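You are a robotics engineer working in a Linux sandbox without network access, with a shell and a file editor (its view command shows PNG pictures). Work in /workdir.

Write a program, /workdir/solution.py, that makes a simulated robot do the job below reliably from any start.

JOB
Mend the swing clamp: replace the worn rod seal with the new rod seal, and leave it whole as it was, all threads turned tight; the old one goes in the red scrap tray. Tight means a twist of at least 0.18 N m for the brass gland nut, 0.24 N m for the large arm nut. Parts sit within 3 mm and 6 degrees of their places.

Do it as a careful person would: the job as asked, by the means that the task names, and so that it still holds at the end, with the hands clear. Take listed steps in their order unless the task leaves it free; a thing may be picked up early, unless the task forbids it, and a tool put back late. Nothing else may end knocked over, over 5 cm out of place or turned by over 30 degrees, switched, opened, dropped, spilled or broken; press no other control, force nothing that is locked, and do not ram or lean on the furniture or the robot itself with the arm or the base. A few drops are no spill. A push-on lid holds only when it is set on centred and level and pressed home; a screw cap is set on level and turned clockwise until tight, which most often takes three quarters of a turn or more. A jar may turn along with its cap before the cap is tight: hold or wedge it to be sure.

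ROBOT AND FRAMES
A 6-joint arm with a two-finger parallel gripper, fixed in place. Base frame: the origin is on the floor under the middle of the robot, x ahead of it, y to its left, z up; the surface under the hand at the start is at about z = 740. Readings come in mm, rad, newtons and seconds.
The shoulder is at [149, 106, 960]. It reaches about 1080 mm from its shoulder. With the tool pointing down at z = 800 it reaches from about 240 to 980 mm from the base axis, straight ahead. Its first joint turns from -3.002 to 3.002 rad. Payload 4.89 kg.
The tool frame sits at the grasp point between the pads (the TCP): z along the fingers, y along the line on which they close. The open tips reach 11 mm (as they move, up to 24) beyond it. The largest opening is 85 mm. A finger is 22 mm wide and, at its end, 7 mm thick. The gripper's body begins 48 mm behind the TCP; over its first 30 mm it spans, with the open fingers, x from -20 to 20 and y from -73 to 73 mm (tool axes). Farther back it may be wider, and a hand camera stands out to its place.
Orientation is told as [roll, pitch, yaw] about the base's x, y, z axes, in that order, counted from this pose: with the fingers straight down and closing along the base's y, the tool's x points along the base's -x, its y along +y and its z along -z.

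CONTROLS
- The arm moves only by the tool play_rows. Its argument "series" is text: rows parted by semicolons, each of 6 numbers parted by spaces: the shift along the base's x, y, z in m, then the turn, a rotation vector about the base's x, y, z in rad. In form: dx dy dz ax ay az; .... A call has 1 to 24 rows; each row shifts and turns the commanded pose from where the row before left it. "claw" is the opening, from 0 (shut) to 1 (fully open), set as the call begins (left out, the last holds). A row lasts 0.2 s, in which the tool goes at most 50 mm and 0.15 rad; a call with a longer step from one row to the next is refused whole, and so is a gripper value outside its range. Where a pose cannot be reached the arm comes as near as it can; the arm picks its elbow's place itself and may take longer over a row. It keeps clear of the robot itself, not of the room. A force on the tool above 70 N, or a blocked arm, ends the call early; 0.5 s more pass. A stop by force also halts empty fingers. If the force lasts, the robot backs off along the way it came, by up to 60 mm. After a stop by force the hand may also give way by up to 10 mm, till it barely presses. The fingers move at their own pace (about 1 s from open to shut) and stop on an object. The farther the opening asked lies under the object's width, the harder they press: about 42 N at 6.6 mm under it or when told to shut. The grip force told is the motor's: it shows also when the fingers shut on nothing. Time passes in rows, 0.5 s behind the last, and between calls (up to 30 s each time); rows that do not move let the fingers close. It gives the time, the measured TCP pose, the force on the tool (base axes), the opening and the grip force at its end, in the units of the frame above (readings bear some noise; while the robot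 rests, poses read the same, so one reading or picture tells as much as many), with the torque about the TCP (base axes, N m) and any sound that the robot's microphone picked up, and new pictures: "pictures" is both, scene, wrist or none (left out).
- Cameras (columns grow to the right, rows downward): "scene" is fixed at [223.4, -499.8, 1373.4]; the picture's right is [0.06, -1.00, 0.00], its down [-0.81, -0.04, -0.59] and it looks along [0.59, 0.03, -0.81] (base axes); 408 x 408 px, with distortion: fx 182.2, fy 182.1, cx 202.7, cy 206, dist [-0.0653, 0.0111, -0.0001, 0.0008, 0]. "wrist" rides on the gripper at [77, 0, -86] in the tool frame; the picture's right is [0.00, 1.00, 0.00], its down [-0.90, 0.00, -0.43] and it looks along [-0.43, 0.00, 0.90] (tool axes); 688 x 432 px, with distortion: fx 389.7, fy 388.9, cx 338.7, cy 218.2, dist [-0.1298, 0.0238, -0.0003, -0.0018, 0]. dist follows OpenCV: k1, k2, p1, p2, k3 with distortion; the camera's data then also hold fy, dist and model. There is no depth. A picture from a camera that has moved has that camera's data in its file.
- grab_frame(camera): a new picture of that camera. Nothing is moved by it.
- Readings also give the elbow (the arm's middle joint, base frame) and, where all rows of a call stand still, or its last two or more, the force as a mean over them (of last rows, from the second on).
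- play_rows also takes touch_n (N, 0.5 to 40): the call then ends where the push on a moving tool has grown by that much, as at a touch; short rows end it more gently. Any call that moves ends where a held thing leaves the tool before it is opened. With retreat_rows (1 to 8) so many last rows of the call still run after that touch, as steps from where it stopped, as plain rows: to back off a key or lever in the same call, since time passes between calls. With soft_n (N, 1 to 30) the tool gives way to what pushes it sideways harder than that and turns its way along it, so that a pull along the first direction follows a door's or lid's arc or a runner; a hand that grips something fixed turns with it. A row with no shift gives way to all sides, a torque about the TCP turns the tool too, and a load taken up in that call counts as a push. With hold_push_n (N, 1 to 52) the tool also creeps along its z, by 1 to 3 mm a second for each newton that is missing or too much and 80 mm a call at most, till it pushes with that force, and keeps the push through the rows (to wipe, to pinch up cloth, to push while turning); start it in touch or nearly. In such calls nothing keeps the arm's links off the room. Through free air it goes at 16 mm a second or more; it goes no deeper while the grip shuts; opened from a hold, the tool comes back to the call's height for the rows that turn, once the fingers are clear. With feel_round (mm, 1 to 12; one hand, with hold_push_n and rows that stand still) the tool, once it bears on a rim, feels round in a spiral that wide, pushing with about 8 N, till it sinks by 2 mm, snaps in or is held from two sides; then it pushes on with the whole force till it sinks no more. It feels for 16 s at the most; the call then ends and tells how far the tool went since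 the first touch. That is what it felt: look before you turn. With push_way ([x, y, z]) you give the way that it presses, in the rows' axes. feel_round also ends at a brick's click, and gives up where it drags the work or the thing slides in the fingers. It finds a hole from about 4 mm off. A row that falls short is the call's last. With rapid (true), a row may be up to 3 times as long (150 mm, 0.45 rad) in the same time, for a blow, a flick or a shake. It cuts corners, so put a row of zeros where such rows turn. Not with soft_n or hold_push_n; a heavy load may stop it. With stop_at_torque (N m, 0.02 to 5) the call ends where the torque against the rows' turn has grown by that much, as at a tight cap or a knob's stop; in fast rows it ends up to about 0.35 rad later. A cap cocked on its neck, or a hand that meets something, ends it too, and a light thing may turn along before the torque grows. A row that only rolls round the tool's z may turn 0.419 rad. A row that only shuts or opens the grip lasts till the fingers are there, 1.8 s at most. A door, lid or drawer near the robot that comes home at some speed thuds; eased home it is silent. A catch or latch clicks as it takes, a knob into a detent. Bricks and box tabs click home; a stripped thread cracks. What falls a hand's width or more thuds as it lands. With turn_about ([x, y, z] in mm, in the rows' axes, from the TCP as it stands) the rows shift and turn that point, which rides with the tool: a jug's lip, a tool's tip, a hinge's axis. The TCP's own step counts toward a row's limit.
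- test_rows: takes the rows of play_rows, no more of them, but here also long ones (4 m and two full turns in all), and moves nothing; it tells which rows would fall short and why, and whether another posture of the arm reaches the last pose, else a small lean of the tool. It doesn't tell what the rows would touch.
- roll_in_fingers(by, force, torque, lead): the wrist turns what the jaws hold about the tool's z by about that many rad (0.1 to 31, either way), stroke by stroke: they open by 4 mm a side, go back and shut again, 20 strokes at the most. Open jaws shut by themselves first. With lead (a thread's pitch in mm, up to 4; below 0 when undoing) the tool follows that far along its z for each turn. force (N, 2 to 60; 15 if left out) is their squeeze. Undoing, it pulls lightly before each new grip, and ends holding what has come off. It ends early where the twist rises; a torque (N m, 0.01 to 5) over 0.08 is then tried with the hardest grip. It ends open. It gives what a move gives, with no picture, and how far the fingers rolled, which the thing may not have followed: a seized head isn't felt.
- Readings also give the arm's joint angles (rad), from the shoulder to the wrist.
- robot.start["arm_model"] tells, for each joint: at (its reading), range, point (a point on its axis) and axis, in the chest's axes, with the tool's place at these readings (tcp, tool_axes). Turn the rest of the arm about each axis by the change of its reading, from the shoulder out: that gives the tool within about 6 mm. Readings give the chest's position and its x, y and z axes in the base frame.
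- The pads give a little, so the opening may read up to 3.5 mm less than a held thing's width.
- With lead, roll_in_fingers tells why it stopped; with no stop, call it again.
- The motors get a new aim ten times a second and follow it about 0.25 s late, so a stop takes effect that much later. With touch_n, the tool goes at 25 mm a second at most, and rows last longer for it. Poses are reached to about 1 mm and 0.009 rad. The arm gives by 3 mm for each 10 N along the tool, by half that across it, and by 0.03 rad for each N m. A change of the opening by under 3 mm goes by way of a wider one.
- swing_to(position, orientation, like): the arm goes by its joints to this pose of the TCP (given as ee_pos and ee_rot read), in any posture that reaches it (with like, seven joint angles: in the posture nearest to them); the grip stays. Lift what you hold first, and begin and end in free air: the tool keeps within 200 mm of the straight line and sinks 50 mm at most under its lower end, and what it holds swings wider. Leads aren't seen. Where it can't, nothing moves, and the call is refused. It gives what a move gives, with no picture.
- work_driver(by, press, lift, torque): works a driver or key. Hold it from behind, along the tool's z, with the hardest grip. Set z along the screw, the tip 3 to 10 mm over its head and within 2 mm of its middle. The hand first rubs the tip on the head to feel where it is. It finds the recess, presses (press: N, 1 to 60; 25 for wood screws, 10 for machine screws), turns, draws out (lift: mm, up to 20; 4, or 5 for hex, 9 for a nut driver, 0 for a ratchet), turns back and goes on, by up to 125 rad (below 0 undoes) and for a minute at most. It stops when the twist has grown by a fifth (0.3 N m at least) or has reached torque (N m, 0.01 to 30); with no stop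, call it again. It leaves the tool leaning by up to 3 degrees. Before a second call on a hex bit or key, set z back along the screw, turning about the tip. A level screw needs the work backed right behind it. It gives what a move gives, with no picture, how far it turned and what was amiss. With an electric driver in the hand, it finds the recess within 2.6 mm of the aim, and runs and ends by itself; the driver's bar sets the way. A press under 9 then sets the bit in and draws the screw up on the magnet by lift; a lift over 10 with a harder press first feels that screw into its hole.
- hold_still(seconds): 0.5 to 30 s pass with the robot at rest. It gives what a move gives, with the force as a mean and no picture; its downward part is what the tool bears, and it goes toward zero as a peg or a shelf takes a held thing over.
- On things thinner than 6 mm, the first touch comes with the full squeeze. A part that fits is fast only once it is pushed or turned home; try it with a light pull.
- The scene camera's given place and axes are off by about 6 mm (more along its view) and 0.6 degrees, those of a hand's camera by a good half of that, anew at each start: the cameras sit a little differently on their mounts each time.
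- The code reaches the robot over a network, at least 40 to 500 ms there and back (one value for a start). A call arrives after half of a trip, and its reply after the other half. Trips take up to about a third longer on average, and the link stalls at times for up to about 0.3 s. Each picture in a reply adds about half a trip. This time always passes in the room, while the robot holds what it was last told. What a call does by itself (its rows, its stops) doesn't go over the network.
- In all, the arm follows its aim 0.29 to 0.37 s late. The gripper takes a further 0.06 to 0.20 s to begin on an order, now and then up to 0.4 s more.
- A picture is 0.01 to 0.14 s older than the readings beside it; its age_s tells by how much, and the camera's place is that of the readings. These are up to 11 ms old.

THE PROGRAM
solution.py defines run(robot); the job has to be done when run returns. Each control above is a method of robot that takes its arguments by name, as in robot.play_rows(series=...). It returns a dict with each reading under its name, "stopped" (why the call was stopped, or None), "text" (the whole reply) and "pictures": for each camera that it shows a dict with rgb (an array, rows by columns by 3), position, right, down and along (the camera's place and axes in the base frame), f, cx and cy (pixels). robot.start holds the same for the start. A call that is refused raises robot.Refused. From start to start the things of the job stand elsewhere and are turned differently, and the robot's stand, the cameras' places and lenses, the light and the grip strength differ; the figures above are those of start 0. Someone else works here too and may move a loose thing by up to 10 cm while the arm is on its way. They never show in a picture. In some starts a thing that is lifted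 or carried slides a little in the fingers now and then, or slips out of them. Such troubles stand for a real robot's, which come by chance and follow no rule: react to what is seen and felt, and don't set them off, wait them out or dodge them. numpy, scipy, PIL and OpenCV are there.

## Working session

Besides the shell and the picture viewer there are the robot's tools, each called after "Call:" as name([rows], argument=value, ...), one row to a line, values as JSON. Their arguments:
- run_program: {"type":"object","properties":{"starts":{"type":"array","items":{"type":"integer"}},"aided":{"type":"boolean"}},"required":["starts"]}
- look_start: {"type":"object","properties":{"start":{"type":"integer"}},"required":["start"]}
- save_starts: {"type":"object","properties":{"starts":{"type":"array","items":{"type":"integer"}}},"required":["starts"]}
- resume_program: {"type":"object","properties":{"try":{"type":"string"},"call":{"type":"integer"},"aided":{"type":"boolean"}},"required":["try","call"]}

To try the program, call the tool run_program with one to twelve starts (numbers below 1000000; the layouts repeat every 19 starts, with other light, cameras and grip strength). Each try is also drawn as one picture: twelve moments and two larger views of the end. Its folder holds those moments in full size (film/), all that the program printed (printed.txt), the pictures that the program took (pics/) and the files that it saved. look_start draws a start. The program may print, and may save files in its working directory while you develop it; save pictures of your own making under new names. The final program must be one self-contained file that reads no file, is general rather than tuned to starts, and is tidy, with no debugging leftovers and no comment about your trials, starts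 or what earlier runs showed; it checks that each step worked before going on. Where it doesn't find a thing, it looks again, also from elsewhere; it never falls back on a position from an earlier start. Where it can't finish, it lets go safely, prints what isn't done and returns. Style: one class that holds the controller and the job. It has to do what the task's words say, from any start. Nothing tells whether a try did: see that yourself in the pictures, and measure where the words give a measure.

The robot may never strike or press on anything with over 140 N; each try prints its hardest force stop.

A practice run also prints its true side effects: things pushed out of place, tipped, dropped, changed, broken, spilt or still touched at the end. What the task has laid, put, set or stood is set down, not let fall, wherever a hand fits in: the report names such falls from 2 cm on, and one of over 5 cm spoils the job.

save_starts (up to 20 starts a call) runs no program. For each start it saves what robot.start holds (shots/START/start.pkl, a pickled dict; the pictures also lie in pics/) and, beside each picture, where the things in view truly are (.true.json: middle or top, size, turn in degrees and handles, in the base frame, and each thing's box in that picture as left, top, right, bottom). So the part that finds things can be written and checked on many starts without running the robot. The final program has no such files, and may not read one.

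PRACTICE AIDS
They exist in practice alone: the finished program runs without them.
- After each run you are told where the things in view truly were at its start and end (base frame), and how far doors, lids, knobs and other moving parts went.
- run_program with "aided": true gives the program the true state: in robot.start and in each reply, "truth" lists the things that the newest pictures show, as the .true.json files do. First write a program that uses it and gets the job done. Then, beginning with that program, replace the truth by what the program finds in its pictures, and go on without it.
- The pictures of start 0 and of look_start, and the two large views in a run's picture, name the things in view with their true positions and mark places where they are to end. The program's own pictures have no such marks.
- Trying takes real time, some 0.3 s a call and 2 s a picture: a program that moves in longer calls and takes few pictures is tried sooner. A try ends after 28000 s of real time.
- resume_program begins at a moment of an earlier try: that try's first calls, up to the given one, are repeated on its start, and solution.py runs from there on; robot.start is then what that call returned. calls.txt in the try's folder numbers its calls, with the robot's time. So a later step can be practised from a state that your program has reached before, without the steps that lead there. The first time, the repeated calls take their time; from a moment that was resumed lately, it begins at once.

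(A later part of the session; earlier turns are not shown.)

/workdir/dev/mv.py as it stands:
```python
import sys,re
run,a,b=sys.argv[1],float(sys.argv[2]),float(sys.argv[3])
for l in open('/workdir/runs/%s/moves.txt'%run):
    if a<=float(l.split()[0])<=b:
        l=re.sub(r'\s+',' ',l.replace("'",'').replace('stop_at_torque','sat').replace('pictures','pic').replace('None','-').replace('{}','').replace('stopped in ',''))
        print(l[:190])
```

```bash
cd /workdir; sed -n 760,1218p dev/main.py
```

```text
                    found.append((rank, pose))
        if found:
            part.pose = max(found, key=lambda match: match[0])[1]
        return bool(found)

    def locate(self, part):
        """Finds a loose part: where it was last known to be, else all around the clamp."""
        last = (self.clamp if part.pose is None else part.pose)[:3, 3].copy()
        last[2] = self.table
        seen = (self.spot([self.look_at(last, 300)], part, last, 150)
                or any(self.spot([view], part, last, 450) for view in self.survey()))
        if seen and part.fallen:
            last = part.pose[:3, 3]
            views = [self.look_at(last, 200, yaw, 0.25) for yaw in (0, -1.3, 1.3)]
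            seen = self.spot(views, part, last, 50)
        if not seen:
            part.fallen = True
            raise RuntimeError(f'the {part.name} was not found')

    def height_on_seat(self, part, view):
        """How far above its seat the part shows on the clamp; None if it is not there."""
        seat, others = self.clamp @ part.seat, self.things(but=part)
        top = part.hover - 8 if part.fallen else THREAD_TURNS * part.lead + 4 if part.lead else 8
        turns = [0] if part.round else np.arange(-0.12, 0.13, 0.02)
        pose = self.scan(view, part.shape, seat, others, np.eye(3),
                         [[0], [0], np.arange(-1, top, 0.5), [0], [0], turns])
        pose, quality, _ = self.fit([view], part.shape, pose, others, np.eye(3),
                                    (0.5, 0.5, 3, 0, 0, 0 if part.round else 0.05))
        if quality + 0.3 * self.shows_colour(view, part, pose, others) < 0.65:
            return None
        part.pose = pose
        return pose[2, 3] - seat[2, 3]

    def measure_hold(self, view):
        """Sees where the held part, which may have slid, sits in the fingers; tells if it did."""
        form, axes, before = self.held.shape, view.hand[:3, :3], view.hand @ self.in_hand
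        guesses = [before]
        for span, tilt in ((3, 0.03), (9, 0.15)):
            shifts = np.linspace(-span, span, 19)
            guesses.append(self.scan(view, form, before, [], axes, [
                shifts, (-0.6, 0, 0.6), shifts, [0], np.linspace(-tilt, tilt, 7), [0]]))
        fits = [self.fit([view], form, guess, [], axes, (1, 0.5, 1, 0, 0.02, 0), (4, 3, 2.5, 2, 2))
                for guess in guesses]
        pose, quality, _ = max(fits, key=lambda fit: fit[1] - norm((fit[0] - before)[:3, 3]) / 50)
        if quality > 0.5:
            self.in_hand = inv(view.hand) @ pose
        return quality > 0.5

    # ------------------------------------------------------------------------ handling

    def hand_balls(self, opening):
        """Centres and radii of balls that make up the hand, its wrist and its camera."""
        tip, gap = -self.fingertip(opening), opening / 2
        balls = [(0, 0, 80, 40), (0, 0, 135, 45), (0, 0, 190, 50), (0, 0, 250, 100)]
        balls += [(-77, y, 92, 28) for y in (-30, 0, 30)]
        for side in (-1, 1):
            balls += [(x, side * (gap + 4), tip + z, 4.5) for x in (-7, 0, 7) for z in (4, 12)]
            balls += [(0, side * (gap + 9), tip + 28, 13), (0, side * (gap + 17), 25, 18),
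                      (0, side * (gap / 2 + 30), 50, 22)]
        return np.array(balls)[:, :3], np.array(balls)[:, 3]

    def distance_to_things(self, points, but):
        return np.min([solid_distance(solid, place(inv(pose), points))
                       for form, pose in self.things(but) for solid in form.solids], axis=0)

    def clearance(self, hands, part):
        """For each hand pose, the gap to the nearest thing, and how much of it overhangs clutter."""
        centres, radii = self.hand_balls(part.opening)
        centres = place(np.array(hands), centres)
        gap = (self.distance_to_things(centres, part) - radii).min(axis=1)
        overhang = np.clip(radii - self.room(centres), 0, None) * (
            centres[..., 2] - radii < self.table + 140)
        return gap, overhang.sum(axis=1)

    def seat_hold(self, part):
        """The hand pose, in the part's frame, with which the arm can work at its seat."""
        swing = part.stroke / 2 if part.lead else 0.0
        for hold in part.holds:
            hand = self.clamp @ part.seat @ hold
            if part is self.arm_nut:
                hand[:3, :3] = hold[:3, :3]
            if (YAW_RANGE[0] + swing <= angles(hand)[2] <= YAW_RANGE[1] - swing
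                    and self.can_reach(raised(hand, part.hover))):
                return inv(self.clamp @ part.seat) @ hand
        raise RuntimeError(f'the seat of the {part.name} is out of reach')

    @classmethod
    def makeshift_holds(cls, part):
        """Holds that serve to turn a round part up or to take it to a roomier place, best first."""
        radius, height = part.shape.solids[0][2], part.shape.solids[0][6]
        middle = frame((0, 0, height / 2), pitch=-tilt_of(part.pose))
        back = frame((0, 0, cls.fingertip(2 * radius) - 2))
        lean = -PITCH_RANGE[0]
        return [middle @ frame(yaw=yaw, pitch=pitch) @ back for yaw, pitch in (
            (np.pi, -lean), (0, lean), (np.pi, 0), (0, 0), (np.pi, lean), (0, -lean))]

    def choose_grip(self, part):
        """The pose that a loose part is taken to have, and the hold for picking it up."""
        holds = [self.seat_hold(part)] if tilt_of(part.pose) < TIPPED else []
        holds += self.makeshift_holds(part) if part.round else part.holds
        yaws = np.arange(24 if part.round and abs(part.pose[2, 2]) > 0.9 else 1) * TURN / 24
        options = [(part.pose @ frame(yaw=yaw), hold) for hold in holds for yaw in yaws]
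        hands = np.array([pose @ hold for pose, hold in options])
        _, overhang = self.clearance(hands, part)
        gap = np.min([self.clearance(raised(hands, z), part)[0] for z in range(0, 140, 10)], axis=0)
        cost = 0.03 * overhang - np.minimum(gap, 15) + [abs(angles(hand)[2]) for hand in hands]
        cost += 15 * np.sqrt(np.arange(len(options)) // len(yaws))
        for index in np.argsort(cost):
            if gap[index] > 0 and self.can_reach(raised(hands[index], 45)):
                return options[index]
        raise RuntimeError(f'there is no room to grip the {part.name}')

    def grasp(self, part):
        """Grips a part that has just been seen, after a close look, and lifts it."""
        pose, hold = self.choose_grip(part)
        self.travel(raised(pose @ hold, 45), opening=part.opening + 6)
        quality, pose = self.match_lying([self.look()], part, pose, 4)
        if quality < 0.45:
            raise RuntimeError(f'the {part.name} is no longer where it was seen')
        part.pose, hand = pose, pose @ hold
        self.move(raised(hand, 25), rest=2)
        self.settle()
        if self.feel_to(hand) > 3.5:
            raise RuntimeError(f'the fingers met something above the {part.name}')
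        self.grip(part)
        self.take(part)
        self.lift(15)

    def pick_up(self, part):
        """Finds a loose part and lifts it, with new grips until it is held as its seat asks."""
        for _ in range(5):
            self.locate(part)
            self.grasp(part)
            if norm(difference(inv(self.in_hand), self.seat_hold(part))[3:]) < 0.3:
                part.fallen = False
                return
            self.park()
        raise RuntimeError(f'the {part.name} cannot be brought upright')

    def choose_place(self, part):
        """A pose on bare table near the clamp for the held part, with room for the hand.

        A round part is turned up as far as the hold on it allows.
        """
        rests = [frame(yaw=angles(self.clamp)[2]) @ part.rest]
        if part.round:
            lean = np.arctan2(self.in_hand[0, 2], self.in_hand[2, 2])
            pitch = np.clip(-lean, *PITCH_RANGE)
            rest = frame(pitch=pitch) @ self.in_hand
            rest[:3, 3] = stance(part.shape, pitch + lean)[:3, 3]
            yaws = (-QUARTER, QUARTER) if pitch > 0.2 else (-QUARTER, 0, QUARTER)
            rests = [frame(yaw=yaw) @ rest for yaw in yaws]
        ticks = np.arange(-264, 265, 12)
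        poses = np.array([frame(self.clamp[:3, 3] + (x, y, 0)) @ rest
                          for x, y in product(ticks, ticks) for rest in rests])
        x, _, half_x, half_y, _, _, top = part.shape.solids[0]
        outline = np.vstack([border(x, 0, half_x, half_y, 0, top / 2, 12)[:, :3], [x, 0, top / 2]])
        points = place(poses, outline)
        margin = np.minimum(self.room(points), self.distance_to_things(points, part)).min(axis=1)
        hands = poses @ inv(self.in_hand)
        gap, overhang = self.clearance(hands, part)
        offsets = poses[:, :3, 3] - self.clamp[:3, 3]
        cost = (norm(offsets, axis=1) + np.maximum(offsets @ self.outward(self.clamp), -60)
                + 0.1 * overhang - 4 * np.minimum(margin, 42) - 2 * np.minimum(gap, 35)
                - 20 * hands[:, 1, 1])
        fitting = np.flatnonzero((margin > 20) & (gap > 10))
        for index in fitting[np.argsort(cost[fitting])][:40]:
            if self.can_reach(raised(hands[index], 45)):
                return poses[index]
        raise RuntimeError(f'there is no free place for the {part.name}')

    def set_down(self, pose):
        """Lowers the held part until it stands at this pose, and lets go of it."""
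        hand = pose @ inv(self.in_hand)
        self.travel(raised(hand, 35))
        if self.feel_to(raised(hand, -12), 3.0, 3.0) > 24:
            raise RuntimeError(f'something is in the way of the {self.held.name}')
        self.release()
        self.lift(30)

    def park(self):
        """Sets the held part down on the table, after a look that the place is still free."""
        pose = self.choose_place(self.held)
        for _ in range(3):
            hand = pose @ inv(self.in_hand)
            self.travel(self.overhead(hand)[0])
            self.measure_hold(self.look())
            seen, pose = pose, self.choose_place(self.held)
            if norm(pose[:3, 3] - seen[:3, 3]) < 40:
                break
        self.set_down(pose)

    def slide_home(self, part):
        """Lowers the held part over the rod until it sits, feeling round where it catches."""
        hand = self.clamp @ part.seat @ inv(self.in_hand)
        self.travel(raised(hand, part.hover - 4))
        for _ in range(4):
            self.feel_to(raised(self.aim, hand[2, 3] - 4 - self.aim[2, 3]))
            if self.hand[2, 3] - hand[2, 3] < 3:
                return
            self.follow([self.aim] * 3, hold_push_n=5, feel_round=3, push_way=[0, 0, -1])
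        raise RuntimeError(f'the {part.name} does not go down to its seat')

    # ------------------------------------------------------------------------ threads

    def stroke_start(self, nut, hold, height, way):
        """The hand pose at which a stroke begins; way is 1 for undoing and -1 for doing up."""
        return raised(self.clamp @ nut.seat @ frame(yaw=-way * nut.stroke / 2) @ hold, height)

    def swing_back(self, nut, start):
        """Opens the fingers around a nut and turns the hand to the start of the next stroke."""
        back = frame(start[:3, 3], angles(self.aim)[2])
        self.follow([back] * 4 + between(back, start, 1, 0.395), opening=nut.opening)

    def turn_nut(self, nut, poses, **options):
        """Closes the fingers on a nut and makes a stroke. Tells whether it ran to its end."""
        ran = self.follow([self.aim] * 4 + poses, opening=0, **options)
        if not nut.width[0] <= self.width <= nut.width[1]:
            raise RuntimeError(f'the fingers lost the {nut.name}')
        return ran

    def unscrew(self, nut, hold, height):
        """Undoes a nut stroke by stroke, until a light pull draws it off."""
        axis = (self.clamp @ nut.seat)[:3, 3]
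        self.grip(nut)
        for _ in range(int(2 * THREAD_TURNS * TURN / nut.stroke)):
            height = min(height + nut.lead * nut.stroke / TURN, THREAD_TURNS * nut.lead + 1)
            nearly_off = height > THREAD_TURNS * nut.lead - 2.5
            turn = self.spin(axis, nut.stroke, nut.lead, 0.395)
            tug = [raised(turn[-1], 4)] * (4 if nearly_off else 0)
            self.turn_nut(nut, turn + tug)
            if nearly_off and self.pull < 3.5 and self.move(raised(self.aim, 8), 2, touch_n=6):
                nut.pose = self.hand @ frame((0, 0, -hold[2, 3]), -angles(hold)[2])
                return
            self.swing_back(nut, self.stroke_start(nut, hold, height, 1))
        raise RuntimeError(f'the {nut.name} does not come off')

    def start_thread(self, nut):
        """Sets the held nut on its thread and turns it until it withstands a pull."""
        seat = self.clamp @ nut.seat
        axis, entry = seat[:3, 3], THREAD_TURNS * nut.lead
        yaw = angles(self.aim @ self.in_hand)[2]
        hand = frame(axis + (0, 0, entry), yaw) @ inv(self.in_hand)
        self.travel(raised(hand, 9))
        for attempt in range(3):
            if self.feel_to(raised(hand, -5), 2.5, 1.5) < 1:
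                raise RuntimeError(f'the {nut.name} missed its thread')
            if attempt:
                self.follow([self.aim] * 3, hold_push_n=4, feel_round=3, push_way=[0, 0, -1])
            turn = [raised(pose, -2.5) for pose in self.spin(axis, -QUARTER, nut.lead)]
            self.follow([raised(self.aim, -2.5)] * 3 + turn, stop_at_torque=0.15)
            down = self.hand[2, 3]
            self.follow([raised(self.aim, 7)] * 4)
            if self.pull > 4 and self.hand[2, 3] - down < 2:
                self.follow([raised(self.aim, -4.5)] * 2)
                return entry - nut.lead / 4
            self.move(raised(self.aim, 4))
            self.move(raised(hand, 9), rest=2)
        raise RuntimeError(f'the {nut.name} does not take its thread')

    def screw_down(self, nut, hold, height):
        """Runs a nut down its thread, stroke by stroke, and tightens it. Returns the twist."""
        axis, twist, margin = (self.clamp @ nut.seat)[:3, 3], 0.0, 1.35
        for _ in range(int(2 * THREAD_TURNS * TURN / nut.stroke)):
            self.swing_back(nut, self.stroke_start(nut, hold, height, -1))
            height = max(0.0, height - nut.lead * nut.stroke / TURN)
            turn = self.spin(axis, -nut.stroke, nut.lead, 0.395 if height > 0.9 else 0.13)
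            if twist > SNUG:
                self.grip(nut)
                margin = max(1.05, margin - 0.1)
            elif self.turn_nut(nut, turn, stop_at_torque=SNUG):
                continue
            twist = self.tighten(nut, axis, angles(turn[-1])[2])
            if twist > margin * nut.twist:
                self.follow([self.aim], opening=nut.opening)
                return twist
        raise RuntimeError(f'the {nut.name} does not come tight')

    def tighten(self, nut, axis, last_yaw):
        """Turns on in small steps until the twist is well over what is asked, and returns it.

        It ends sooner at the end of the stroke, or where the jaws ride up the nut's corners.
        """
        twist, narrowest = 0.0, self.width
        while (angles(self.aim)[2] > last_yaw and twist < 1.45 * nut.twist
               and self.width < narrowest + 1.0):
            self.follow(self.spin(axis, -0.04) * 2)
            readings = [self.state['moment'][2]]
            while len(readings) < 5 and np.mean(readings) > nut.twist:
                self.follow([self.aim])
                readings.append(self.state['moment'][2])
            twist, narrowest = max(twist, np.mean(readings)), min(narrowest, self.width)
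        return twist

    # ------------------------------------------------------------------------ the job

    def inspect_seat(self, part, hand):
        """Hovers over the seat of a part that may be on it. Returns how high it sits, or None."""
        if part.pose is None or norm((part.pose - self.clamp @ part.seat)[:2, 3]) > 40:
            return None
        self.travel(raised(hand, part.hover), opening=part.opening)
        return self.height_on_seat(part, self.look())

    def take_off(self, part):
        """Takes a part off the clamp. Returns False if it is not on the clamp."""
        hold = self.seat_hold(part)
        hand = self.stroke_start(part, hold, 0, 1) if part.lead else self.clamp @ part.seat @ hold
        height = self.inspect_seat(part, hand)
        if height is None:
            return False
        height = max(0.0, height)
        if self.feel_to(raised(hand, height)) > 2.5:
            raise RuntimeError(f'the fingers met something above the {part.name}')
        if part.lead:
            self.unscrew(part, hold, height)
        else:
            self.grip(part)
        self.take(part)
        self.lift(hand[2, 3] + part.hover - self.aim[2, 3])
        return True

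    def remove(self, part):
        if not self.take_off(part):
            self.pick_up(part)
        self.park()

    def look_in_tray(self):
        """Finds the tray again and tells whether the worn seal lies in it."""
        for _ in range(2):
            centre = self.tray[:3, 3]
            view = self.look_at(centre, 300, angles(self.tray)[2])
            if not self.spot_tray(view, centre, 150):
                if not any(self.spot_tray(wide, centre, 400) for wide in self.survey()):
                    break
            elif norm(self.tray[:3, 3] - centre) < 30:
                floor = list(product(np.arange(-40, 41, 2), np.arange(-54, 55, 2), [12]))
                pixels = self.project(view, place(self.tray, floor))
                taken = self.sample(view.clear - view.colours['red'], pixels)
                return taken.sum() * 4 > 350
        raise RuntimeError('the scrap tray was not found')

    def scrap(self, seal):
        if not self.take_off(seal):
            if self.look_in_tray():
                return
            self.pick_up(seal)
        for _ in range(3):
            centre = self.tray[:3, 3]
            poses = [self.tray @ frame((0, 0, TRAY_FLOOR), yaw - angles(inv(self.in_hand))[2])
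                     for yaw in (-QUARTER, QUARTER)]
            hands = [pose @ inv(self.in_hand) for pose in poses]
            order = np.argsort([hand[:3, 2] @ self.outward(hand) for hand in hands])
            best = next((index for index in order if self.can_reach(hands[index])), None)
            if best is None:
                raise RuntimeError('the scrap tray is out of reach')
            self.travel(self.within_reach(frame(centre + (0, 0, TRANSIT + 20),
                                                angles(hands[best])[2])))
            if not self.spot_tray(self.look(), centre, 150):
                raise RuntimeError('the scrap tray is no longer where it was seen')
            if norm(self.tray[:3, 3] - centre) < 10:
                break
        self.set_down(poses[best])
        if not self.look_in_tray():
            raise RuntimeError(f'the {seal.name} is not in the tray')

    def install(self, part):
        """Puts a part on the clamp, tightens it if it is a nut, and checks that it sits."""
        hold = self.seat_hold(part)
        seat = self.clamp @ part.seat
        hand = self.stroke_start(part, hold, 0, -1) if part.lead else seat @ hold
        height = self.inspect_seat(part, hand)
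        if height is None or height > 2:
            if not self.take_off(part):
                self.pick_up(part)
            self.travel(raised(hand, part.hover))
            if not self.measure_hold(self.look()):
                raise RuntimeError(f'the {part.name} sits badly in the fingers')
            if part.lead:
                height = self.start_thread(part)
            else:
                self.slide_home(part)
            self.release()
        elif part.lead:
            self.feel_to(hand)
        if part.lead:
            twist = self.screw_down(part, hold, max(0.0, height))
            print(f'The {part.name} is tightened to {twist:.2f} N m.')
        self.lift(hand[2, 3] + part.hover - self.aim[2, 3])
        height = self.height_on_seat(part, self.look())
        if height is None or height > 2:
            raise RuntimeError(f'the {part.name} does not sit in its place')

    def recover(self):
        """Gets the hand free and empty after a setback."""
        self.aim = self.hand
        if not self.held and self.state['grasp_force'] > 5:
            self.follow([self.aim], opening=self.width + 12)
        top = self.overhead(self.aim)
        if top and not self.move(top[0], 5, touch_n=15):
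            raise RuntimeError('the hand cannot be drawn up')
        if self.held:
            self.park()

    def persist(self, step, *arguments):
        """Does a step, and after a setback does it again from what is then to be seen."""
        for attempt in range(ATTEMPTS):
            try:
                if attempt:
                    self.recover()
                return step(*arguments)
            except self.setbacks as setback:
                print(f'Setback: {setback}.')
        raise RuntimeError(f'{ATTEMPTS} attempts failed')

    def find_loose_things(self):
        seal = tray = False
        for count, view in enumerate(self.survey(), 1):
            tray = tray or self.spot_tray(view, self.clamp[:3, 3], 420)
            seal = seal or self.spot([view], self.new_seal, self.clamp[:3, 3], 420)
            if count >= 3 and tray and seal:
                return
        raise RuntimeError('the new rod seal or the scrap tray was not found')

    def stand_clear(self):
        """Sets down what is still held and takes the hand up and away from the work."""
        try:
            self.recover()
        except self.setbacks:
            if self.held:
                self.feel_to(raised(self.aim, self.table - self.aim[2, 3]), 3.0)
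                self.release()
                self.lift(30)
        if self.clamp is not None:
            back = self.clamp[:3, 3] - 150 * self.outward(self.clamp) + (0, 0, TRANSIT + 100)
            self.travel(self.within_reach(frame(back)), opening=85)

    def mend(self):
        steps = [('find the clamp', self.find_clamp),
                 ('find the new rod seal and the scrap tray', self.find_loose_things)]
        steps += [(f'take off the {part.name}', self.remove, part) for part in self.stack[::-1]]
        steps += [('put the worn rod seal in the scrap tray', self.scrap, self.worn_seal)]
        steps += [(f'fit the {part.name}', self.install, part)
                  for part in (self.new_seal, *self.stack)]
        steps += [('see that the worn rod seal is still in the tray', self.scrap, self.worn_seal)]
        try:
            while steps:
                self.persist(*steps[0][1:])
                steps.pop(0)
            print('The clamp is mended.')
        except RuntimeError as reason:
            print(f'Stopped, as {reason}. Not done: {"; ".join(step[0] for step in steps)}.')
        try:
            self.stand_clear()
        except self.setbacks as reason:
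            print(f'The hand is not clear of the work: {reason}.')


def run(robot):
    ClampMender(robot).mend()
```

```bash
cd /workdir; cat dev/wrap.py; cat dev/wrap_drop.py; ls runs | tail -20; nproc
```

```text
# ======================= development wrapper =======================
import pickle, traceback, time, warnings
warnings.filterwarnings('ignore',message='Gimbal')
np.set_printoptions(precision=2,suppress=True,linewidth=200)
class Logged(ClampMender):
    n=0; step=''; calls=0
    def log(s,*a):
        with open('log.txt','a') as f: print('%6.0f'%s.state['time_s'],*a,file=f)
    def follow(s,poses,opening=None,**o):
        try: r=super().follow(poses,opening,**o)
        finally:
            st=s.state; s.calls+=1
            with open('moves.txt','a') as f: print('%6.0f'%st['time_s'],len(poses),opening,{k:v for k,v in o.items()},'aim',s.aim[:3,3],angles(s.aim),'err',difference(s.hand,s.aim)*[1,1,1,1e3,1e3,1e3],'F',st.get('mean force',st['wrist_force']),'M',st['moment'],'w',st['grip_width'],'g',st['grasp_force'],(st['stopped'] or '')[:60],st.get('sound',''),file=f)
            if st.get('sound'): s.log('SOUND',st['sound'])
            if 'feel_round' in o: s.log('feel',st.get('the tool went since the first touch'),st['stopped'])
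        return r
    def look(s):
        v=super().look(); pic=s.state['pictures']['wrist']; s.n+=1; v.n=s.n; v.rgb=pic['rgb']; v.truth=s.state.get('truth')
        d={'pic':{k:x for k,x in pic.items() if k!='rgb'},'png':cv2.imencode('.png',pic['rgb'])[1],'ee_pos':s.state['ee_pos'],'ee_rot':s.state['ee_rot'],'w':s.width,'truth':v.truth,'mount':s.mount,'clamp':s.clamp,'tray':s.tray,'held':s.held and s.held.name,'in_hand':s.in_hand,'poses':[p.pose for p in s.parts],'step':s.step}
        pickle.dump(d,open('v%03d.pkl'%s.n,'wb')); return v
    def fit(s,views,form,*a,**k):
        r=super().fit(views,form,*a,**k); v=views[-1]
        name=next((n for n in ('SEAL','PLATE','ARM','GLAND_NUT','ARM_NUT') if globals()[n] is form),'whole'); e=''
        if v.truth and name!='whole':
            c=place(r[0],{'SEAL':(0,0,9),'PLATE':(0,0,9),'ARM':(-35,0,4.5),'GLAND_NUT':(0,0,9),'ARM_NUT':(0,0,10)}[name])
            t=min([t for t in v.truth if 'centre' in t],key=lambda t:norm(c-t['centre']),default=None)
            if t: e='%s err %s yaw %s tilt %s'%(t['name'][:9],c-t['centre'],t['yaw'],t['tilt'])
        who=[f.name for f in traceback.extract_stack()[:-1] if f.name[0]!='<'][-1]
        s.log('  fit v%d'%v.n,who,name,'q%.2f'%r[1],r[0][:3,3],np.degrees(angles(r[0])),e)
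        with open('fits.pkl','ab') as f: pickle.dump((v.n,who,name,r[0],r[1]),f)
        return r
    def colour_share(s,view,colour,*a):
        r=super().colour_share(view,colour,*a); s.log('      share',colour,'%.2f'%r); return r
    def measure_hold(s,v):
        a=s.in_hand; r=super().measure_hold(v); s.log('  slid',s.held.name,r,difference(s.in_hand,a)*[1,1,1,57.3,57.3,57.3]); return r
    def persist(s,step,*a):
        s.step=step.__name__+' '+(a[0].name if a else ''); s.log('STEP',s.step,'calls',s.calls); return super().persist(step,*a)
    def recover(s):
        s.log('RECOVER'); return super().recover()
def run(robot):
    m=Logged(robot); pickle.dump({k:v for k,v in robot.start.items()},open('start.pkl','wb'))
    import builtins; p=builtins.print
    def pr(*a,**k):
        if 'file' not in k: m.log('PRINT',*a)
        p(*a,**k)
    globals()['print']=pr
    m.mend()


class Dropper(Logged):
    def let_fall(s,label,hand,moving=None):
        """Deliberate drop, to test the recovery."""
        s.log('DROP',label,s.held.name)
        s.travel(hand)
        part=s.held; s.held=None
        if moving is not None: s.move(moving,opening=part.opening+10)
        else: s.follow([s.aim]*2,opening=part.opening+10)
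        part.pose,part.fallen=s.hand@s.in_hand,True
        s.recover()
    def spot(s,views,part,*a):
        r=super().spot(views,part,*a); s.log('  SPOT v%d'%views[0].n,part.name,r,None if not r else (place(part.pose,(0,0,9)),part.pose[:3,2]),[(t['centre'],t['yaw'],t['tilt']) for t in views[0].truth or [] if t['name']==part.name]); return r
    def regain(s,part):
        try: s.persist(s.pick_up,part); return True
        except RuntimeError as e:
            s.log('FAILED',e); return False
    def tip_more(s,part):
        s.log('DROP tip',part.name)
        part.fallen=True; s.locate(part)
        def cg(part):
            hold=s.makeshift_holds(part)[5]
            if abs(part.pose[2,2])<0.9: return part.pose,hold
            poses=[part.pose@frame(yaw=y) for y in np.arange(-1.5,1.6,0.5)]
            return poses[np.argmax(s.clearance([p@hold for p in poses],part)[0])],hold
        s.choose_grip=cg
        try: s.grasp(part)
        finally: del s.choose_grip
        at=s.choose_place(part)[:3,3]; at[2]=s.table
        lean=np.arctan2(s.in_hand[0,2],s.in_hand[2,2])%TURN
        rest=frame(pitch=0.85)@s.in_hand; rest[:3,3]=stance(part.shape,0.85+lean)[:3,3]
        poses=[frame(at,y)@rest for y in (-QUARTER,QUARTER)]
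        gap=s.clearance([p@inv(s.in_hand) for p in poses],part)[0]; s.log('gap',gap)
        s.set_down(poses[np.argmax(gap)])
    def test(s,part,tips):
        c=s.clamp[:3,3]
        for n in tips:
            s.park()
            try:
                for _ in range(n): s.tip_more(part)
            except RuntimeError as e: s.log('tip failed',e)
            if not s.regain(part): return
        s.let_fall('on clamp',frame(c+(-50,-52,202),-QUARTER))
        if not s.regain(part): return
        s.park()
    def mend(s):
        s.persist(s.find_clamp); s.persist(s.find_loose_things)
        if s.clamp[1,3]>-200:
            s.take_off(s.arm_nut); s.test(s.arm_nut,(1,2))
            s.recover(); s.pick_up(s.new_seal); s.test(s.new_seal,(1,))
        else:
            s.remove(s.arm_nut); s.remove(s.arm); s.take_off(s.gland_nuts[1]); s.test(s.gland_nuts[1],(1,2))
        s.stand_clear()
Logged=Dropper
022_start3
022_start4
022_start6
022_start7
022_start8
022_start9
023_start3
023_start4
024_start3
024_start4
025_start3
025_start4
026_start3
026_start4
027_start10
027_start11
027_start6
027_start7
027_start8
027_start9
2
```

```bash
cd /workdir/runs; for r in 027_start6 027_start7 027_start8 027_start9 027_start10 027_start11 023_start3 023_start4; do echo == $r; grep -v share $r/log.txt | grep -E "whole|ARM |feel" | tail -9 | cut -c1-200; done; ls 027_start6 | grep -v '^v[0-9]'; cat ../dev/tt.py
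```

```text
== 027_start6
  1219   fit v41 match_lying ARM q0.62 [606.44 -88.31 741.  ] [0.   5.96 0.08] clamp arm err [12.1  -0.36  1.11] yaw -90.0 tilt 6
  1219   fit v41 match_lying ARM q0.38 [498.72 -87.73 740.99] [  0.     5.96 179.37] clamp arm err [-26.94  -0.11   1.1 ] yaw -90.0 tilt 6
  1219   fit v41 match_lying ARM q0.56 [581.04 -88.49 741.01] [ 0.    5.96 -0.24] clamp arm err [-13.3   -0.35   1.12] yaw -90.0 tilt 6
  1225   fit v42 match_lying ARM q0.86 [593.88 -88.33 741.  ] [0.   5.96 0.02] clamp arm err [-0.46 -0.34  1.11] yaw -90.0 tilt 6
  1240   fit v43 measure_hold ARM q0.84 [ 691.39 -219.36  914.36] [0.26 0.49 0.09] clamp arm err [-0.57  0.56  1.16] yaw -90.0 tilt 0
  1240   fit v43 measure_hold ARM q0.87 [ 691.55 -219.37  914.26] [0.26 0.36 0.09] clamp arm err [-0.42  0.56  0.97] yaw -90.0 tilt 0
  1240   fit v43 measure_hold ARM q0.87 [ 691.68 -219.37  914.16] [0.26 0.25 0.09] clamp arm err [-0.3   0.55  0.82] yaw -90.0 tilt 0
  1250 feel [-0.8, 0.2, -12.2] stopped in row 3: it sank and bears again, or is held from two sides; the commanded pose is now the measured one
  1256   fit v44 height_on_seat ARM q0.99 [ 689.79 -220.27  867.15] [ 0.    0.   -0.01] clamp arm err [-0.21 -0.26  0.65] yaw -90.0 tilt 0
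== 027_start7
  1232   fit v41 match_lying ARM q0.36 [589.16 -37.35 741.41] [  0.     5.96 179.29] clamp arm err [13.5   0.22  1.52] yaw -90.0 tilt 6
  1232   fit v41 match_lying ARM q0.65 [656.58 -38.14 741.42] [ 0.    5.96 -0.35] clamp arm err [12.23  0.07  1.53] yaw -90.0 tilt 6
  1232   fit v41 match_lying ARM q0.47 [664.79 -37.85 741.42] [-0.    5.96  0.02] clamp arm err [20.45  0.14  1.53] yaw -90.0 tilt 6
  1232   fit v41 match_lying ARM q0.35 [591.13 -38.25 741.41] [   0.      5.96 -179.55] clamp arm err [15.47  0.02  1.52] yaw -90.0 tilt 6
  1239   fit v42 match_lying ARM q0.86 [644.39 -37.83 741.42] [ 0.    5.96 -0.11] clamp arm err [0.05 0.23 1.53] yaw -90.0 tilt 6
  1253   fit v43 measure_hold ARM q0.85 [ 740.27 -170.88  913.63] [ 0.57 -0.02  0.06] clamp arm err [0.26 0.03 0.12] yaw -90.0 tilt 1
  1253   fit v43 measure_hold ARM q0.87 [ 740.36 -170.89  913.56] [ 0.57 -0.09  0.06] clamp arm err [0.35 0.03 0.  ] yaw -90.0 tilt 1
  1253   fit v43 measure_hold ARM q0.88 [ 740.4  -170.89  913.52] [ 0.57 -0.12  0.06] clamp arm err [ 0.39  0.03 -0.05] yaw -90.0 tilt 1
  1263   fit v44 height_on_seat ARM q1.00 [ 739.76 -170.67  867.81] [ 0.   0.  -0.3] clamp arm err [-0.24 -0.49  1.31] yaw -90.0 tilt 0
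== 027_start8
  1463   fit v58 match_lying ARM q0.38 [537.48 -85.79 740.68] [  0.     5.96 179.29] clamp arm err [11.82 -0.22  0.79] yaw -90.0 tilt 6
  1463   fit v58 match_lying ARM q0.60 [606.64 -86.46 740.69] [ 0.    5.96 -0.19] clamp arm err [12.3  -0.34  0.79] yaw -90.0 tilt 6
  1463   fit v58 match_lying ARM q0.39 [500.7  -85.58 740.68] [  0.     5.96 179.3 ] clamp arm err [-24.96  -0.     0.79] yaw -90.0 tilt 6
  1463   fit v58 match_lying ARM q0.57 [581.27 -86.55 740.69] [ 0.    5.96 -0.64] clamp arm err [-13.07  -0.17   0.8 ] yaw -90.0 tilt 6
  1471   fit v59 match_lying ARM q0.97 [593.99 -86.34 740.68] [ 0.    5.96 -0.25] clamp arm err [-0.35 -0.19  0.79] yaw -90.0 tilt 6
  1487   fit v60 measure_hold ARM q0.88 [ 692.07 -220.74  912.37] [-0.18  0.3  -0.18] clamp arm err [-0.9   0.39  0.06] yaw -90.0 tilt 0
  1487   fit v60 measure_hold ARM q0.92 [ 692.21 -220.74  912.27] [-0.18  0.2  -0.18] clamp arm err [-0.77  0.39 -0.11] yaw -90.0 tilt 0
  1487   fit v60 measure_hold ARM q0.93 [ 692.29 -220.73  912.21] [-0.18  0.14 -0.18] clamp arm err [-0.7   0.39 -0.21] yaw -90.0 tilt 0
  1497   fit v61 height_on_seat ARM q0.99 [ 689.72 -220.31  866.75] [ 0.    0.   -0.15] clamp arm err [-0.28 -0.22  0.25] yaw -90.0 tilt 0
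== 027_start9
  1120   fit v41 match_lying ARM q0.57 [ 756.39 -138.24  741.48] [ 0.    5.96 -0.39] clamp arm err [12.05 -0.    1.59] yaw -90.0 tilt 6
  1120   fit v41 match_lying ARM q0.47 [ 764.56 -137.6   741.49] [-0.    5.96  0.38] clamp arm err [20.22  0.17  1.6 ] yaw -90.0 tilt 6
  1120   fit v41 match_lying ARM q0.33 [ 690.72 -138.55  741.48] [   0.      5.96 -179.22] clamp arm err [15.06 -0.08  1.59] yaw -90.0 tilt 6
  1125   fit v42 match_lying ARM q0.85 [ 743.95 -137.57  741.53] [0.   5.96 0.27] clamp arm err [-0.4   0.26  1.64] yaw -90.0 tilt 6
  1136   fit v43 measure_hold ARM q0.87 [ 839.77 -270.58  914.45] [-0.1   0.1  -0.08] clamp arm err [-0.23  0.47  1.01] yaw -90.0 tilt 0
  1136   fit v43 measure_hold ARM q0.84 [ 839.81 -270.57  914.41] [-0.1   0.07 -0.08] clamp arm err [-0.18  0.48  0.95] yaw -90.0 tilt 0
  1136   fit v43 measure_hold ARM q0.87 [ 839.77 -270.58  914.45] [-0.1   0.1  -0.08] clamp arm err [-0.23  0.47  1.01] yaw -90.0 tilt 0
  1145 feel [-0.4, 0.3, -11.6] stopped in row 3: it sank and bears again, or is held from two sides; the commanded pose is now the measured one
  1151   fit v44 height_on_seat ARM q0.96 [ 839.89 -269.99  867.99] [ 0.    0.   -0.19] clamp arm err [-0.11  0.13  1.49] yaw -90.0 tilt 0
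== 027_start10
  1216   fit v41 match_lying ARM q0.48 [ 632.45 -452.59  741.72] [   0.      5.96 -179.3 ] clamp arm err [-19.21  -0.18   1.83] yaw -90.0 tilt 6
  1216   fit v41 match_lying ARM q0.45 [ 632.44 -451.29  741.72] [  0.     5.96 179.49] clamp arm err [-19.22   0.41   1.83] yaw -90.0 tilt 6
  1216   fit v41 match_lying ARM q0.40 [ 699.94 -452.09  741.73] [ 0.    5.96 -0.52] clamp arm err [-20.41   0.22   1.84] yaw -90.0 tilt 6
  1224   fit v42 match_lying ARM q0.92 [ 719.67 -452.05  741.75] [0.   5.96 0.14] clamp arm err [-0.68 -0.13  1.85] yaw -90.0 tilt 6
  1239   fit v43 measure_hold ARM q0.81 [ 839.92 -319.99  915.33] [-0.3   0.32  0.62] clamp arm err [-0.06 -0.34  1.02] yaw -90.0 tilt 0
  1239   fit v43 measure_hold ARM q0.81 [ 839.88 -319.99  915.33] [-0.3   0.38  0.62] clamp arm err [-0.08 -0.35  1.06] yaw -90.0 tilt 0
  1239   fit v43 measure_hold ARM q0.84 [ 840.15 -319.98  915.19] [-0.3   0.11  0.62] clamp arm err [ 0.16 -0.34  0.75] yaw -90.0 tilt 0
  1263 feel [0.2, 0.6, -0.1] None
  1270   fit v44 height_on_seat ARM q0.99 [ 839.6  -320.16  868.1 ] [ 0.    0.   -1.49] clamp arm err [-0.38 -0.25  1.6 ] yaw -92.0 tilt 0
== 027_start11
  1259   fit v44 match_lying ARM q0.64 [655.92 -39.03 741.28] [0.   5.96 0.25] clamp arm err [12.58 -0.18  1.39] yaw -90.0 tilt 6
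  1259   fit v44 match_lying ARM q0.47 [664.02 -38.74 741.28] [-0.    5.96  0.52] clamp arm err [20.68 -0.05  1.39] yaw -90.0 tilt 6
  1259   fit v44 match_lying ARM q0.35 [590.46 -39.83 741.27] [   0.      5.96 -179.  ] clamp arm err [15.8  -0.23  1.38] yaw -90.0 tilt 6
  1267   fit v45 match_lying ARM q0.91 [643.35 -38.9  741.27] [0.   5.96 0.27] clamp arm err [ 0.01 -0.06  1.38] yaw -90.0 tilt 6
  1280   fit v46 measure_hold ARM q0.81 [ 739.76 -171.4   914.83] [-0.12  0.38 -0.34] clamp arm err [-0.21 -0.18  0.56] yaw -90.0 tilt 0
  1280   fit v46 measure_hold ARM q0.83 [ 739.77 -171.4   914.79] [-0.12  0.43 -0.34] clamp arm err [-0.19 -0.18  0.56] yaw -90.0 tilt 0
  1280   fit v46 measure_hold ARM q0.81 [ 739.76 -171.4   914.83] [-0.12  0.38 -0.34] clamp arm err [-0.21 -0.18  0.56] yaw -90.0 tilt 0
  1288 feel [-0.3, 0.1, -11.3] stopped in row 3: it sank and bears again, or is held from two sides; the commanded pose is now the measured one
  1295   fit v47 height_on_seat ARM q0.99 [ 740.07 -170.61  867.3 ] [0.   0.   0.32] clamp arm err [0.07 0.19 0.8 ] yaw -90.0 tilt 0
== 023_start3
  1162   fit v40 match_lying ARM q0.47 [763.86 -38.7  741.15] [ 0.    5.96 -0.53] clamp arm err [19.52 -0.38  1.26] yaw -90.0 tilt 6
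  1162   fit v40 match_lying ARM q0.47 [763.86 -38.5  741.15] [-0.    5.96 -0.3 ] clamp arm err [19.52 -0.32  1.26] yaw -90.0 tilt 6
  1162   fit v40 match_lying ARM q0.36 [688.68 -38.49 741.15] [   0.      5.96 -179.84] clamp arm err [13.02 -0.39  1.26] yaw -90.0 tilt 6
  1169   fit v41 match_lying ARM q0.89 [743.49 -38.05 741.15] [ 0.    5.96 -0.5 ] clamp arm err [-0.86  0.25  1.26] yaw -90.0 tilt 6
  1184   fit v42 measure_hold ARM q0.82 [ 841.22 -169.43  912.99] [0.05 0.34 0.12] clamp arm err [-0.75  0.5   0.7 ] yaw -90.0 tilt 0
  1184   fit v42 measure_hold ARM q0.84 [ 841.24 -169.42  912.94] [0.05 0.5  0.12] clamp arm err [-0.72  0.5   0.74] yaw -90.0 tilt 0
  1184   fit v42 measure_hold ARM q0.82 [ 841.22 -169.43  912.99] [0.05 0.34 0.12] clamp arm err [-0.75  0.5   0.7 ] yaw -90.0 tilt 0
  1192 feel [-0.2, 0.4, -11.2] stopped in row 3: it sank and bears again, or is held from two sides; the commanded pose is now the measured one
  1198   fit v43 height_on_seat ARM q0.95 [ 839.78 -169.8   867.19] [0.   0.   0.01] clamp arm err [-0.22  0.19  0.69] yaw -90.0 tilt 0
== 023_start4
  1198   fit v41 match_lying ARM q0.35 [703.31 -86.83 741.01] [   0.      5.96 -179.23] clamp arm err [14.65 -0.37  1.12] yaw -90.0 tilt 6
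  1198   fit v41 match_lying ARM q0.33 [704.27 -85.85 741.01] [  0.     5.96 179.54] clamp arm err [15.62 -0.13  1.12] yaw -90.0 tilt 6
  1198   fit v41 match_lying ARM q0.47 [777.59 -86.26 741.02] [0.   5.96 0.  ] clamp arm err [20.25 -0.27  1.12] yaw -90.0 tilt 6
  1204   fit v42 match_lying ARM q0.90 [756.95 -86.25 741.01] [-0.    5.96 -0.02] clamp arm err [-0.39 -0.24  1.12] yaw -90.0 tilt 6
  1218   fit v43 measure_hold ARM q0.88 [ 841.62 -220.64  914.84] [0.07 0.17 0.05] clamp arm err [-0.36 -0.68  0.45] yaw -90.0 tilt 0
  1218   fit v43 measure_hold ARM q0.89 [ 841.87 -220.63  914.67] [ 0.07 -0.06  0.05] clamp arm err [-0.13 -0.66  0.13] yaw -90.0 tilt 0
  1218   fit v43 measure_hold ARM q0.91 [ 841.95 -220.63  914.61] [ 0.07 -0.12  0.05] clamp arm err [-0.06 -0.66  0.03] yaw -90.0 tilt 0
  1227 feel [-0.4, -0.3, -11.5] stopped in row 3: it sank and bears again, or is held from two sides; the commanded pose is now the measured one
  1233   fit v44 height_on_seat ARM q1.00 [ 839.67 -220.4   867.25] [ 0.    0.   -0.19] clamp arm err [-0.33 -0.29  0.75] yaw -90.0 tilt 0
calls.txt
film
film.png
fits.pkl
log.txt
moves.txt
pics
printed.txt
solution.py
start.pkl
import sys,re,numpy as np
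# compact tightening traces
for run in sys.argv[1:]:
    ends=[(float(l.split()[0]),l.split('PRINT')[1].strip()) for l in open('/workdir/runs/%s/log.txt'%run) if 'tightened' in l or 'took only' in l]
    L=open('/workdir/runs/%s/moves.txt'%run).read().split('\n')[:-1]
    for t,txt in ends:
        seg=[l for l in L if t-110<float(l.split()[0])<=t]
        k=max([i for i,l in enumerate(seg) if 'stop_at_torque' in l] or [0])
        print(run,txt); out=[]; last=None
        for l in seg[k:]:
            yaw=float(re.search(r'aim \[.*?\] \[(.*?)\]',l).group(1).split()[-1]); M=eval(re.search(r' M (\[.*?\])',l).group(1))[2]; w=float(re.search(r' w (\S+)',l).group(1))
            F=eval(re.search(r' F (\[.*?\])',l).group(1))
            if (yaw,w)==last: out[-1]+=' %d'%round(M*100)
            else: out.append('%.2f w%.1f F%d: %d'%(yaw,w,np.hypot(*F[:2]),round(M*100)))
            last=(yaw,w)
        print('   ',' | '.join(out))
```

```bash
cd /workdir; python3 dev/mv.py 027_start10 1235 1272 | cut -c1-260; echo; python3 dev/mv.py 027_start11 1278 1296 | cut -c1-260; echo; python3 dev/mv.py 027_start6 1238 1258 | cut -c1-260
```

```text
 1236 10 - aim [ 804.89 -320.34 940.42] [0. 0. 0.] err [ 0.81 -1.36 0.48 2. 3. -4.67] F [0.23, -0.03, -3.36] M [0.0, 0.0, -0.04] w 30.0 g 50.3 
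 1238 3 - aim [ 804.89 -320.34 940.42] [0. 0. 0.] err [-0.69 0.24 0.08 -4.99 -3.02 3.33] F [-0.02, -0.17, -3.41] M [0.0, 0.0, 0.02] w 30.0 g 49.9 
 1239 1 - {pic: wrist} aim [ 804.89 -320.34 940.42] [0. 0. 0.] err [-0.69 0.14 -0.02 -4.99 -3.02 3.33] F [-0.04, 0.0, -3.55] M [-0.03, 0.01, -0.04] w 30.0 g 49.6 
 1240 3 - aim [ 803.89 -320.31 936.57] [ 0. -0. -0.] err [-0.99 0.21 -0.17 -5.46 1.5 -1.23] F [-0.25, 0.12, -3.5] M [0.01, -0.04, -0.02] w 30.0 g 49.0 
 1243 12 - {touch_n: 4.0} aim [ 803.89 -320.31 903.5 ] [ 0. -0. -0.] err [-0.39 0.41 0. -5.46 2.5 -1.23] F [1.0, -0.5, -3.1] M [-0.03, 0.05, -0.03] w 30.0 g 49.8 row 11: the force on the too
 1263 3 - {hold_push_n: 5, feel_round: 3, push_way: [0, 0, -1]} aim [ 803.7 -319.2 892.9] [ 0. -0. -0.03] err [0. 0. 0. 0. 0. 0.] F [1.31, -0.18, 0.4] M [-0.03, -0.21, 0.04] w 30.0 g 49.8 
 1265 2 - {touch_n: 4.0} aim [ 803.7 -319.2 893. ] [ 0. -0. -0.03] err [ 0.2 0. 0. 1.08 2.97 -2. ] F [0.6, 0.3, -2.6] M [-0.02, -0.09, 0.0] w 30.0 g 49.7 row 2: the force on the tool changed
 1266 1 46 aim [ 803.7 -319.2 893. ] [ 0. -0. -0.03] err [ 0.2 0. 0.1 1.08 2.97 -2. ] F [0.12, -0.12, -0.5] M [-0.01, 0.02, -0.02] w 46.7 g 0.1 
 1269 10 - {touch_n: 15} aim [ 803.7 -319.2 940.42] [ 0. -0. -0.03] err [-0.5 0.1 -0.72 1.08 2.97 -2. ] F [-0.1, -0.5, 0.3] M [-0.03, 0.01, 0.01] w 46.7 g 0.0 
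 1270 1 - {pic: wrist} aim [ 803.7 -319.2 940.42] [ 0. -0. -0.03] err [-0.6 0. -0.72 1.08 2.97 -2. ] F [-0.18, -0.15, 0.22] M [0.0, -0.01, -0.01] w 46.7 g 0.0 

 1278 9 - aim [ 704.8 -170.36 939.96] [ 0. 0. -0.] err [ 0.6 -0.94 -0.06 -1.99 2.01 -6.79] F [0.32, -0.41, -3.5] M [-0.02, -0.05, 0.0] w 30.3 g 43.6 
 1280 1 - {pic: wrist} aim [ 704.8 -170.36 939.96] [ 0. 0. -0.] err [ 0.6 -0.84 0.04 -1.99 2.01 -6.79] F [-0.02, 0.1, -3.21] M [-0.02, -0.06, -0.03] w 30.3 g 44.1 
 1281 3 - aim [ 705.24 -170.41 935.91] [ 0. -0.01 -0. ] err [ 0.66 -0.49 -0.11 -2.25 7.77 -4.01] F [0.19, -0.16, -3.64] M [0.0, -0.03, 0.02] w 30.3 g 44.2 
 1284 12 - {touch_n: 4.0} aim [ 705.24 -170.41 904.1 ] [ 0. -0.01 -0. ] err [ 0.36 -0.19 0. -0.28 2.76 -4.01] F [-1.2, 1.1, -3.9] M [0.0, -0.03, 0.03] w 30.3 g 43.9 row 10: the force on the 
 1288 3 - {hold_push_n: 5, feel_round: 3, push_way: [0, 0, -1]} aim [ 705.2 -170.8 892.5] [0. 0. 0.] err [0. 0. 0. 0. 0. 0.] F [-1.12, 1.14, -0.15] M [-0.01, -0.03, -0.02] w 30.3 g 43.8 row 
 1290 2 - {touch_n: 4.0} aim [ 705.2 -170.8 892.5] [0. 0. 0.] err [ 0.2 -0.1 0. 0. 0. 0. ] F [0.3, -0.3, -2.3] M [-0.01, -0.04, -0.01] w 30.3 g 43.8 row 2: the force on the tool changed by a
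 1291 1 46 aim [ 705.2 -170.8 892.5] [0. 0. 0.] err [ 0.2 -0.1 0. 0. 0. 0. ] F [-0.05, -0.2, -0.47] M [0.01, -0.01, 0.01] w 46.3 g 0.1 
 1294 10 - {touch_n: 15} aim [ 705.2 -170.8 939.96] [0. 0. 0.] err [ 0.3 0.2 -0.86 0. 0. 0. ] F [0.3, -0.4, -1.2] M [-0.01, 0.0, 0.01] w 46.3 g 0.0 
 1295 1 - {pic: wrist} aim [ 705.2 -170.8 939.96] [0. 0. 0.] err [ 0.3 0.1 -0.86 0. 0. 0. ] F [0.11, -0.25, 0.01] M [0.0, -0.01, 0.02] w 46.3 g 0.0 

 1238 9 - aim [ 654.61 -220.27 939.69] [ 0. 0. -0.] err [-1.71 0.37 -0.39 -7. 0. 0.99] F [0.54, -0.46, -3.1] M [0.02, 0.0, -0.01] w 29.9 g 37.9 
 1239 3 - aim [ 654.61 -220.27 939.69] [ 0. 0. -0.] err [ 0.99 0.57 0.61 -0. -5. 0.99] F [0.21, 0.05, -3.4] M [0.0, -0.01, 0.0] w 29.9 g 37.7 
 1240 1 - {pic: wrist} aim [ 654.61 -220.27 939.69] [ 0. 0. -0.] err [ 0.99 0.67 0.71 -0. -5. 0.99] F [-0.14, -0.29, -3.29] M [-0.01, 0.01, -0.01] w 29.9 g 37.8 
 1242 3 - aim [ 653.5 -220.33 936.61] [-0. -0.01 -0. ] err [ 1.3 -0.17 0.39 6.96 -7.24 1.43] F [-0.11, 0.16, -3.26] M [0.0, 0.0, 0.02] w 29.9 g 37.7 
 1244 12 - {touch_n: 4.0} aim [ 653.5 -220.33 917.4 ] [-0. -0.01 -0. ] err [ 1.2 0.23 0. 6.96 -7.24 1.43] F [0.2, 0.7, -2.8] M [-0.01, 0.0, 0.03] w 29.9 g 38.5 row 8: the force on the tool c
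 1250 3 - {hold_push_n: 5, feel_round: 3, push_way: [0, 0, -1]} aim [ 653.6 -220.5 893.1] [ 0. -0. 0.] err [0. 0. 0. 0. 0. 0.] F [-1.45, 0.29, -1.03] M [0.01, -0.01, -0.03] w 29.9 g 38.0 row
 1251 2 - {touch_n: 4.0} aim [ 653.6 -220.5 893.1] [ 0. -0. 0.] err [ 0.1 -0.2 0. 0. -0. 0. ] F [0.5, -0.2, -2.7] M [-0.05, -0.03, 0.02] w 29.9 g 37.2 row 2: the force on the tool changed by
 1252 1 46 aim [ 653.6 -220.5 893.1] [ 0. -0. 0.] err [ 0.1 -0.2 0. 0. -0. 0. ] F [0.03, 0.0, -0.51] M [-0.01, 0.02, 0.01] w 46.7 g 0.1 
 1255 10 - {touch_n: 15} aim [ 653.6 -220.5 939.69] [ 0. -0. 0.] err [-0.1 0.2 0.51 0. -0. 0. ] F [0.0, -0.2, -0.9] M [-0.03, 0.01, 0.01] w 46.7 g 0.1 
 1256 1 - {pic: wrist} aim [ 653.6 -220.5 939.69] [ 0. -0. 0.] err [ 0. 0.2 0.31 0. -0. 0. ] F [0.12, -0.11, 0.28] M [-0.02, 0.0, -0.02] w 46.7 g 0.0 
```

```bash
cd /workdir/runs; grep -h "feel " 027_*/log.txt 023_*/log.txt | cut -c1-150; cat 027_start10/printed.txt | cut -c1-400 | tail -40
```

```text
   683 feel [-0.1, 0.6, -65.8] None
   742 feel None None
  1263 feel [0.2, 0.6, -0.1] None
  1288 feel [-0.3, 0.1, -11.3] stopped in row 3: it sank and bears again, or is held from two sides; the commanded pose is now the measured one
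   696 feel [0.2, 0.0, 0.6] None
   754 feel None None
  1250 feel [-0.8, 0.2, -12.2] stopped in row 3: it sank and bears again, or is held from two sides; the commanded pose is now the measured one
   695 feel [-0.5, 0.3, 0.1] stopped in row 3: it sank and bears again, or is held from two sides; the commanded pose is now the measured one
   749 feel [-1.3, 0.3, -26.4] stopped in row 3: it sank and bears again, or is held from two sides; the commanded pose is now the measured one
   896 feel [-0.3, 1.0, -65.4] None
   951 feel [0.0, 0.8, -48.1] stopped in row 3: it sank and bears again, or is held from two sides; the commanded pose is now the measured one
   640 feel [-1.2, 0.8, -66.3] None
  1145 feel [-0.4, 0.3, -11.6] stopped in row 3: it sank and bears again, or is held from two sides; the commanded pose is now the measured one
   647 feel [-0.9, 0.3, -65.8] None
   703 feel [-0.5, 0.4, -48.0] stopped in row 3: it sank and bears again, or is held from two sides; the commanded pose is now the measured one
  1192 feel [-0.2, 0.4, -11.2] stopped in row 3: it sank and bears again, or is held from two sides; the commanded pose is now the measured one
   677 feel [0.3, 0.8, -65.7] None
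   744 feel [-0.2, -0.6, -0.9] None
  1227 feel [-0.4, -0.3, -11.5] stopped in row 3: it sank and bears again, or is held from two sides; the commanded pose is now the measured one
The brass gland nut is tightened to 0.29 N m.
The brass gland nut is tightened to 0.26 N m.
The large arm nut is tightened to 0.39 N m.
The clamp is mended.
```

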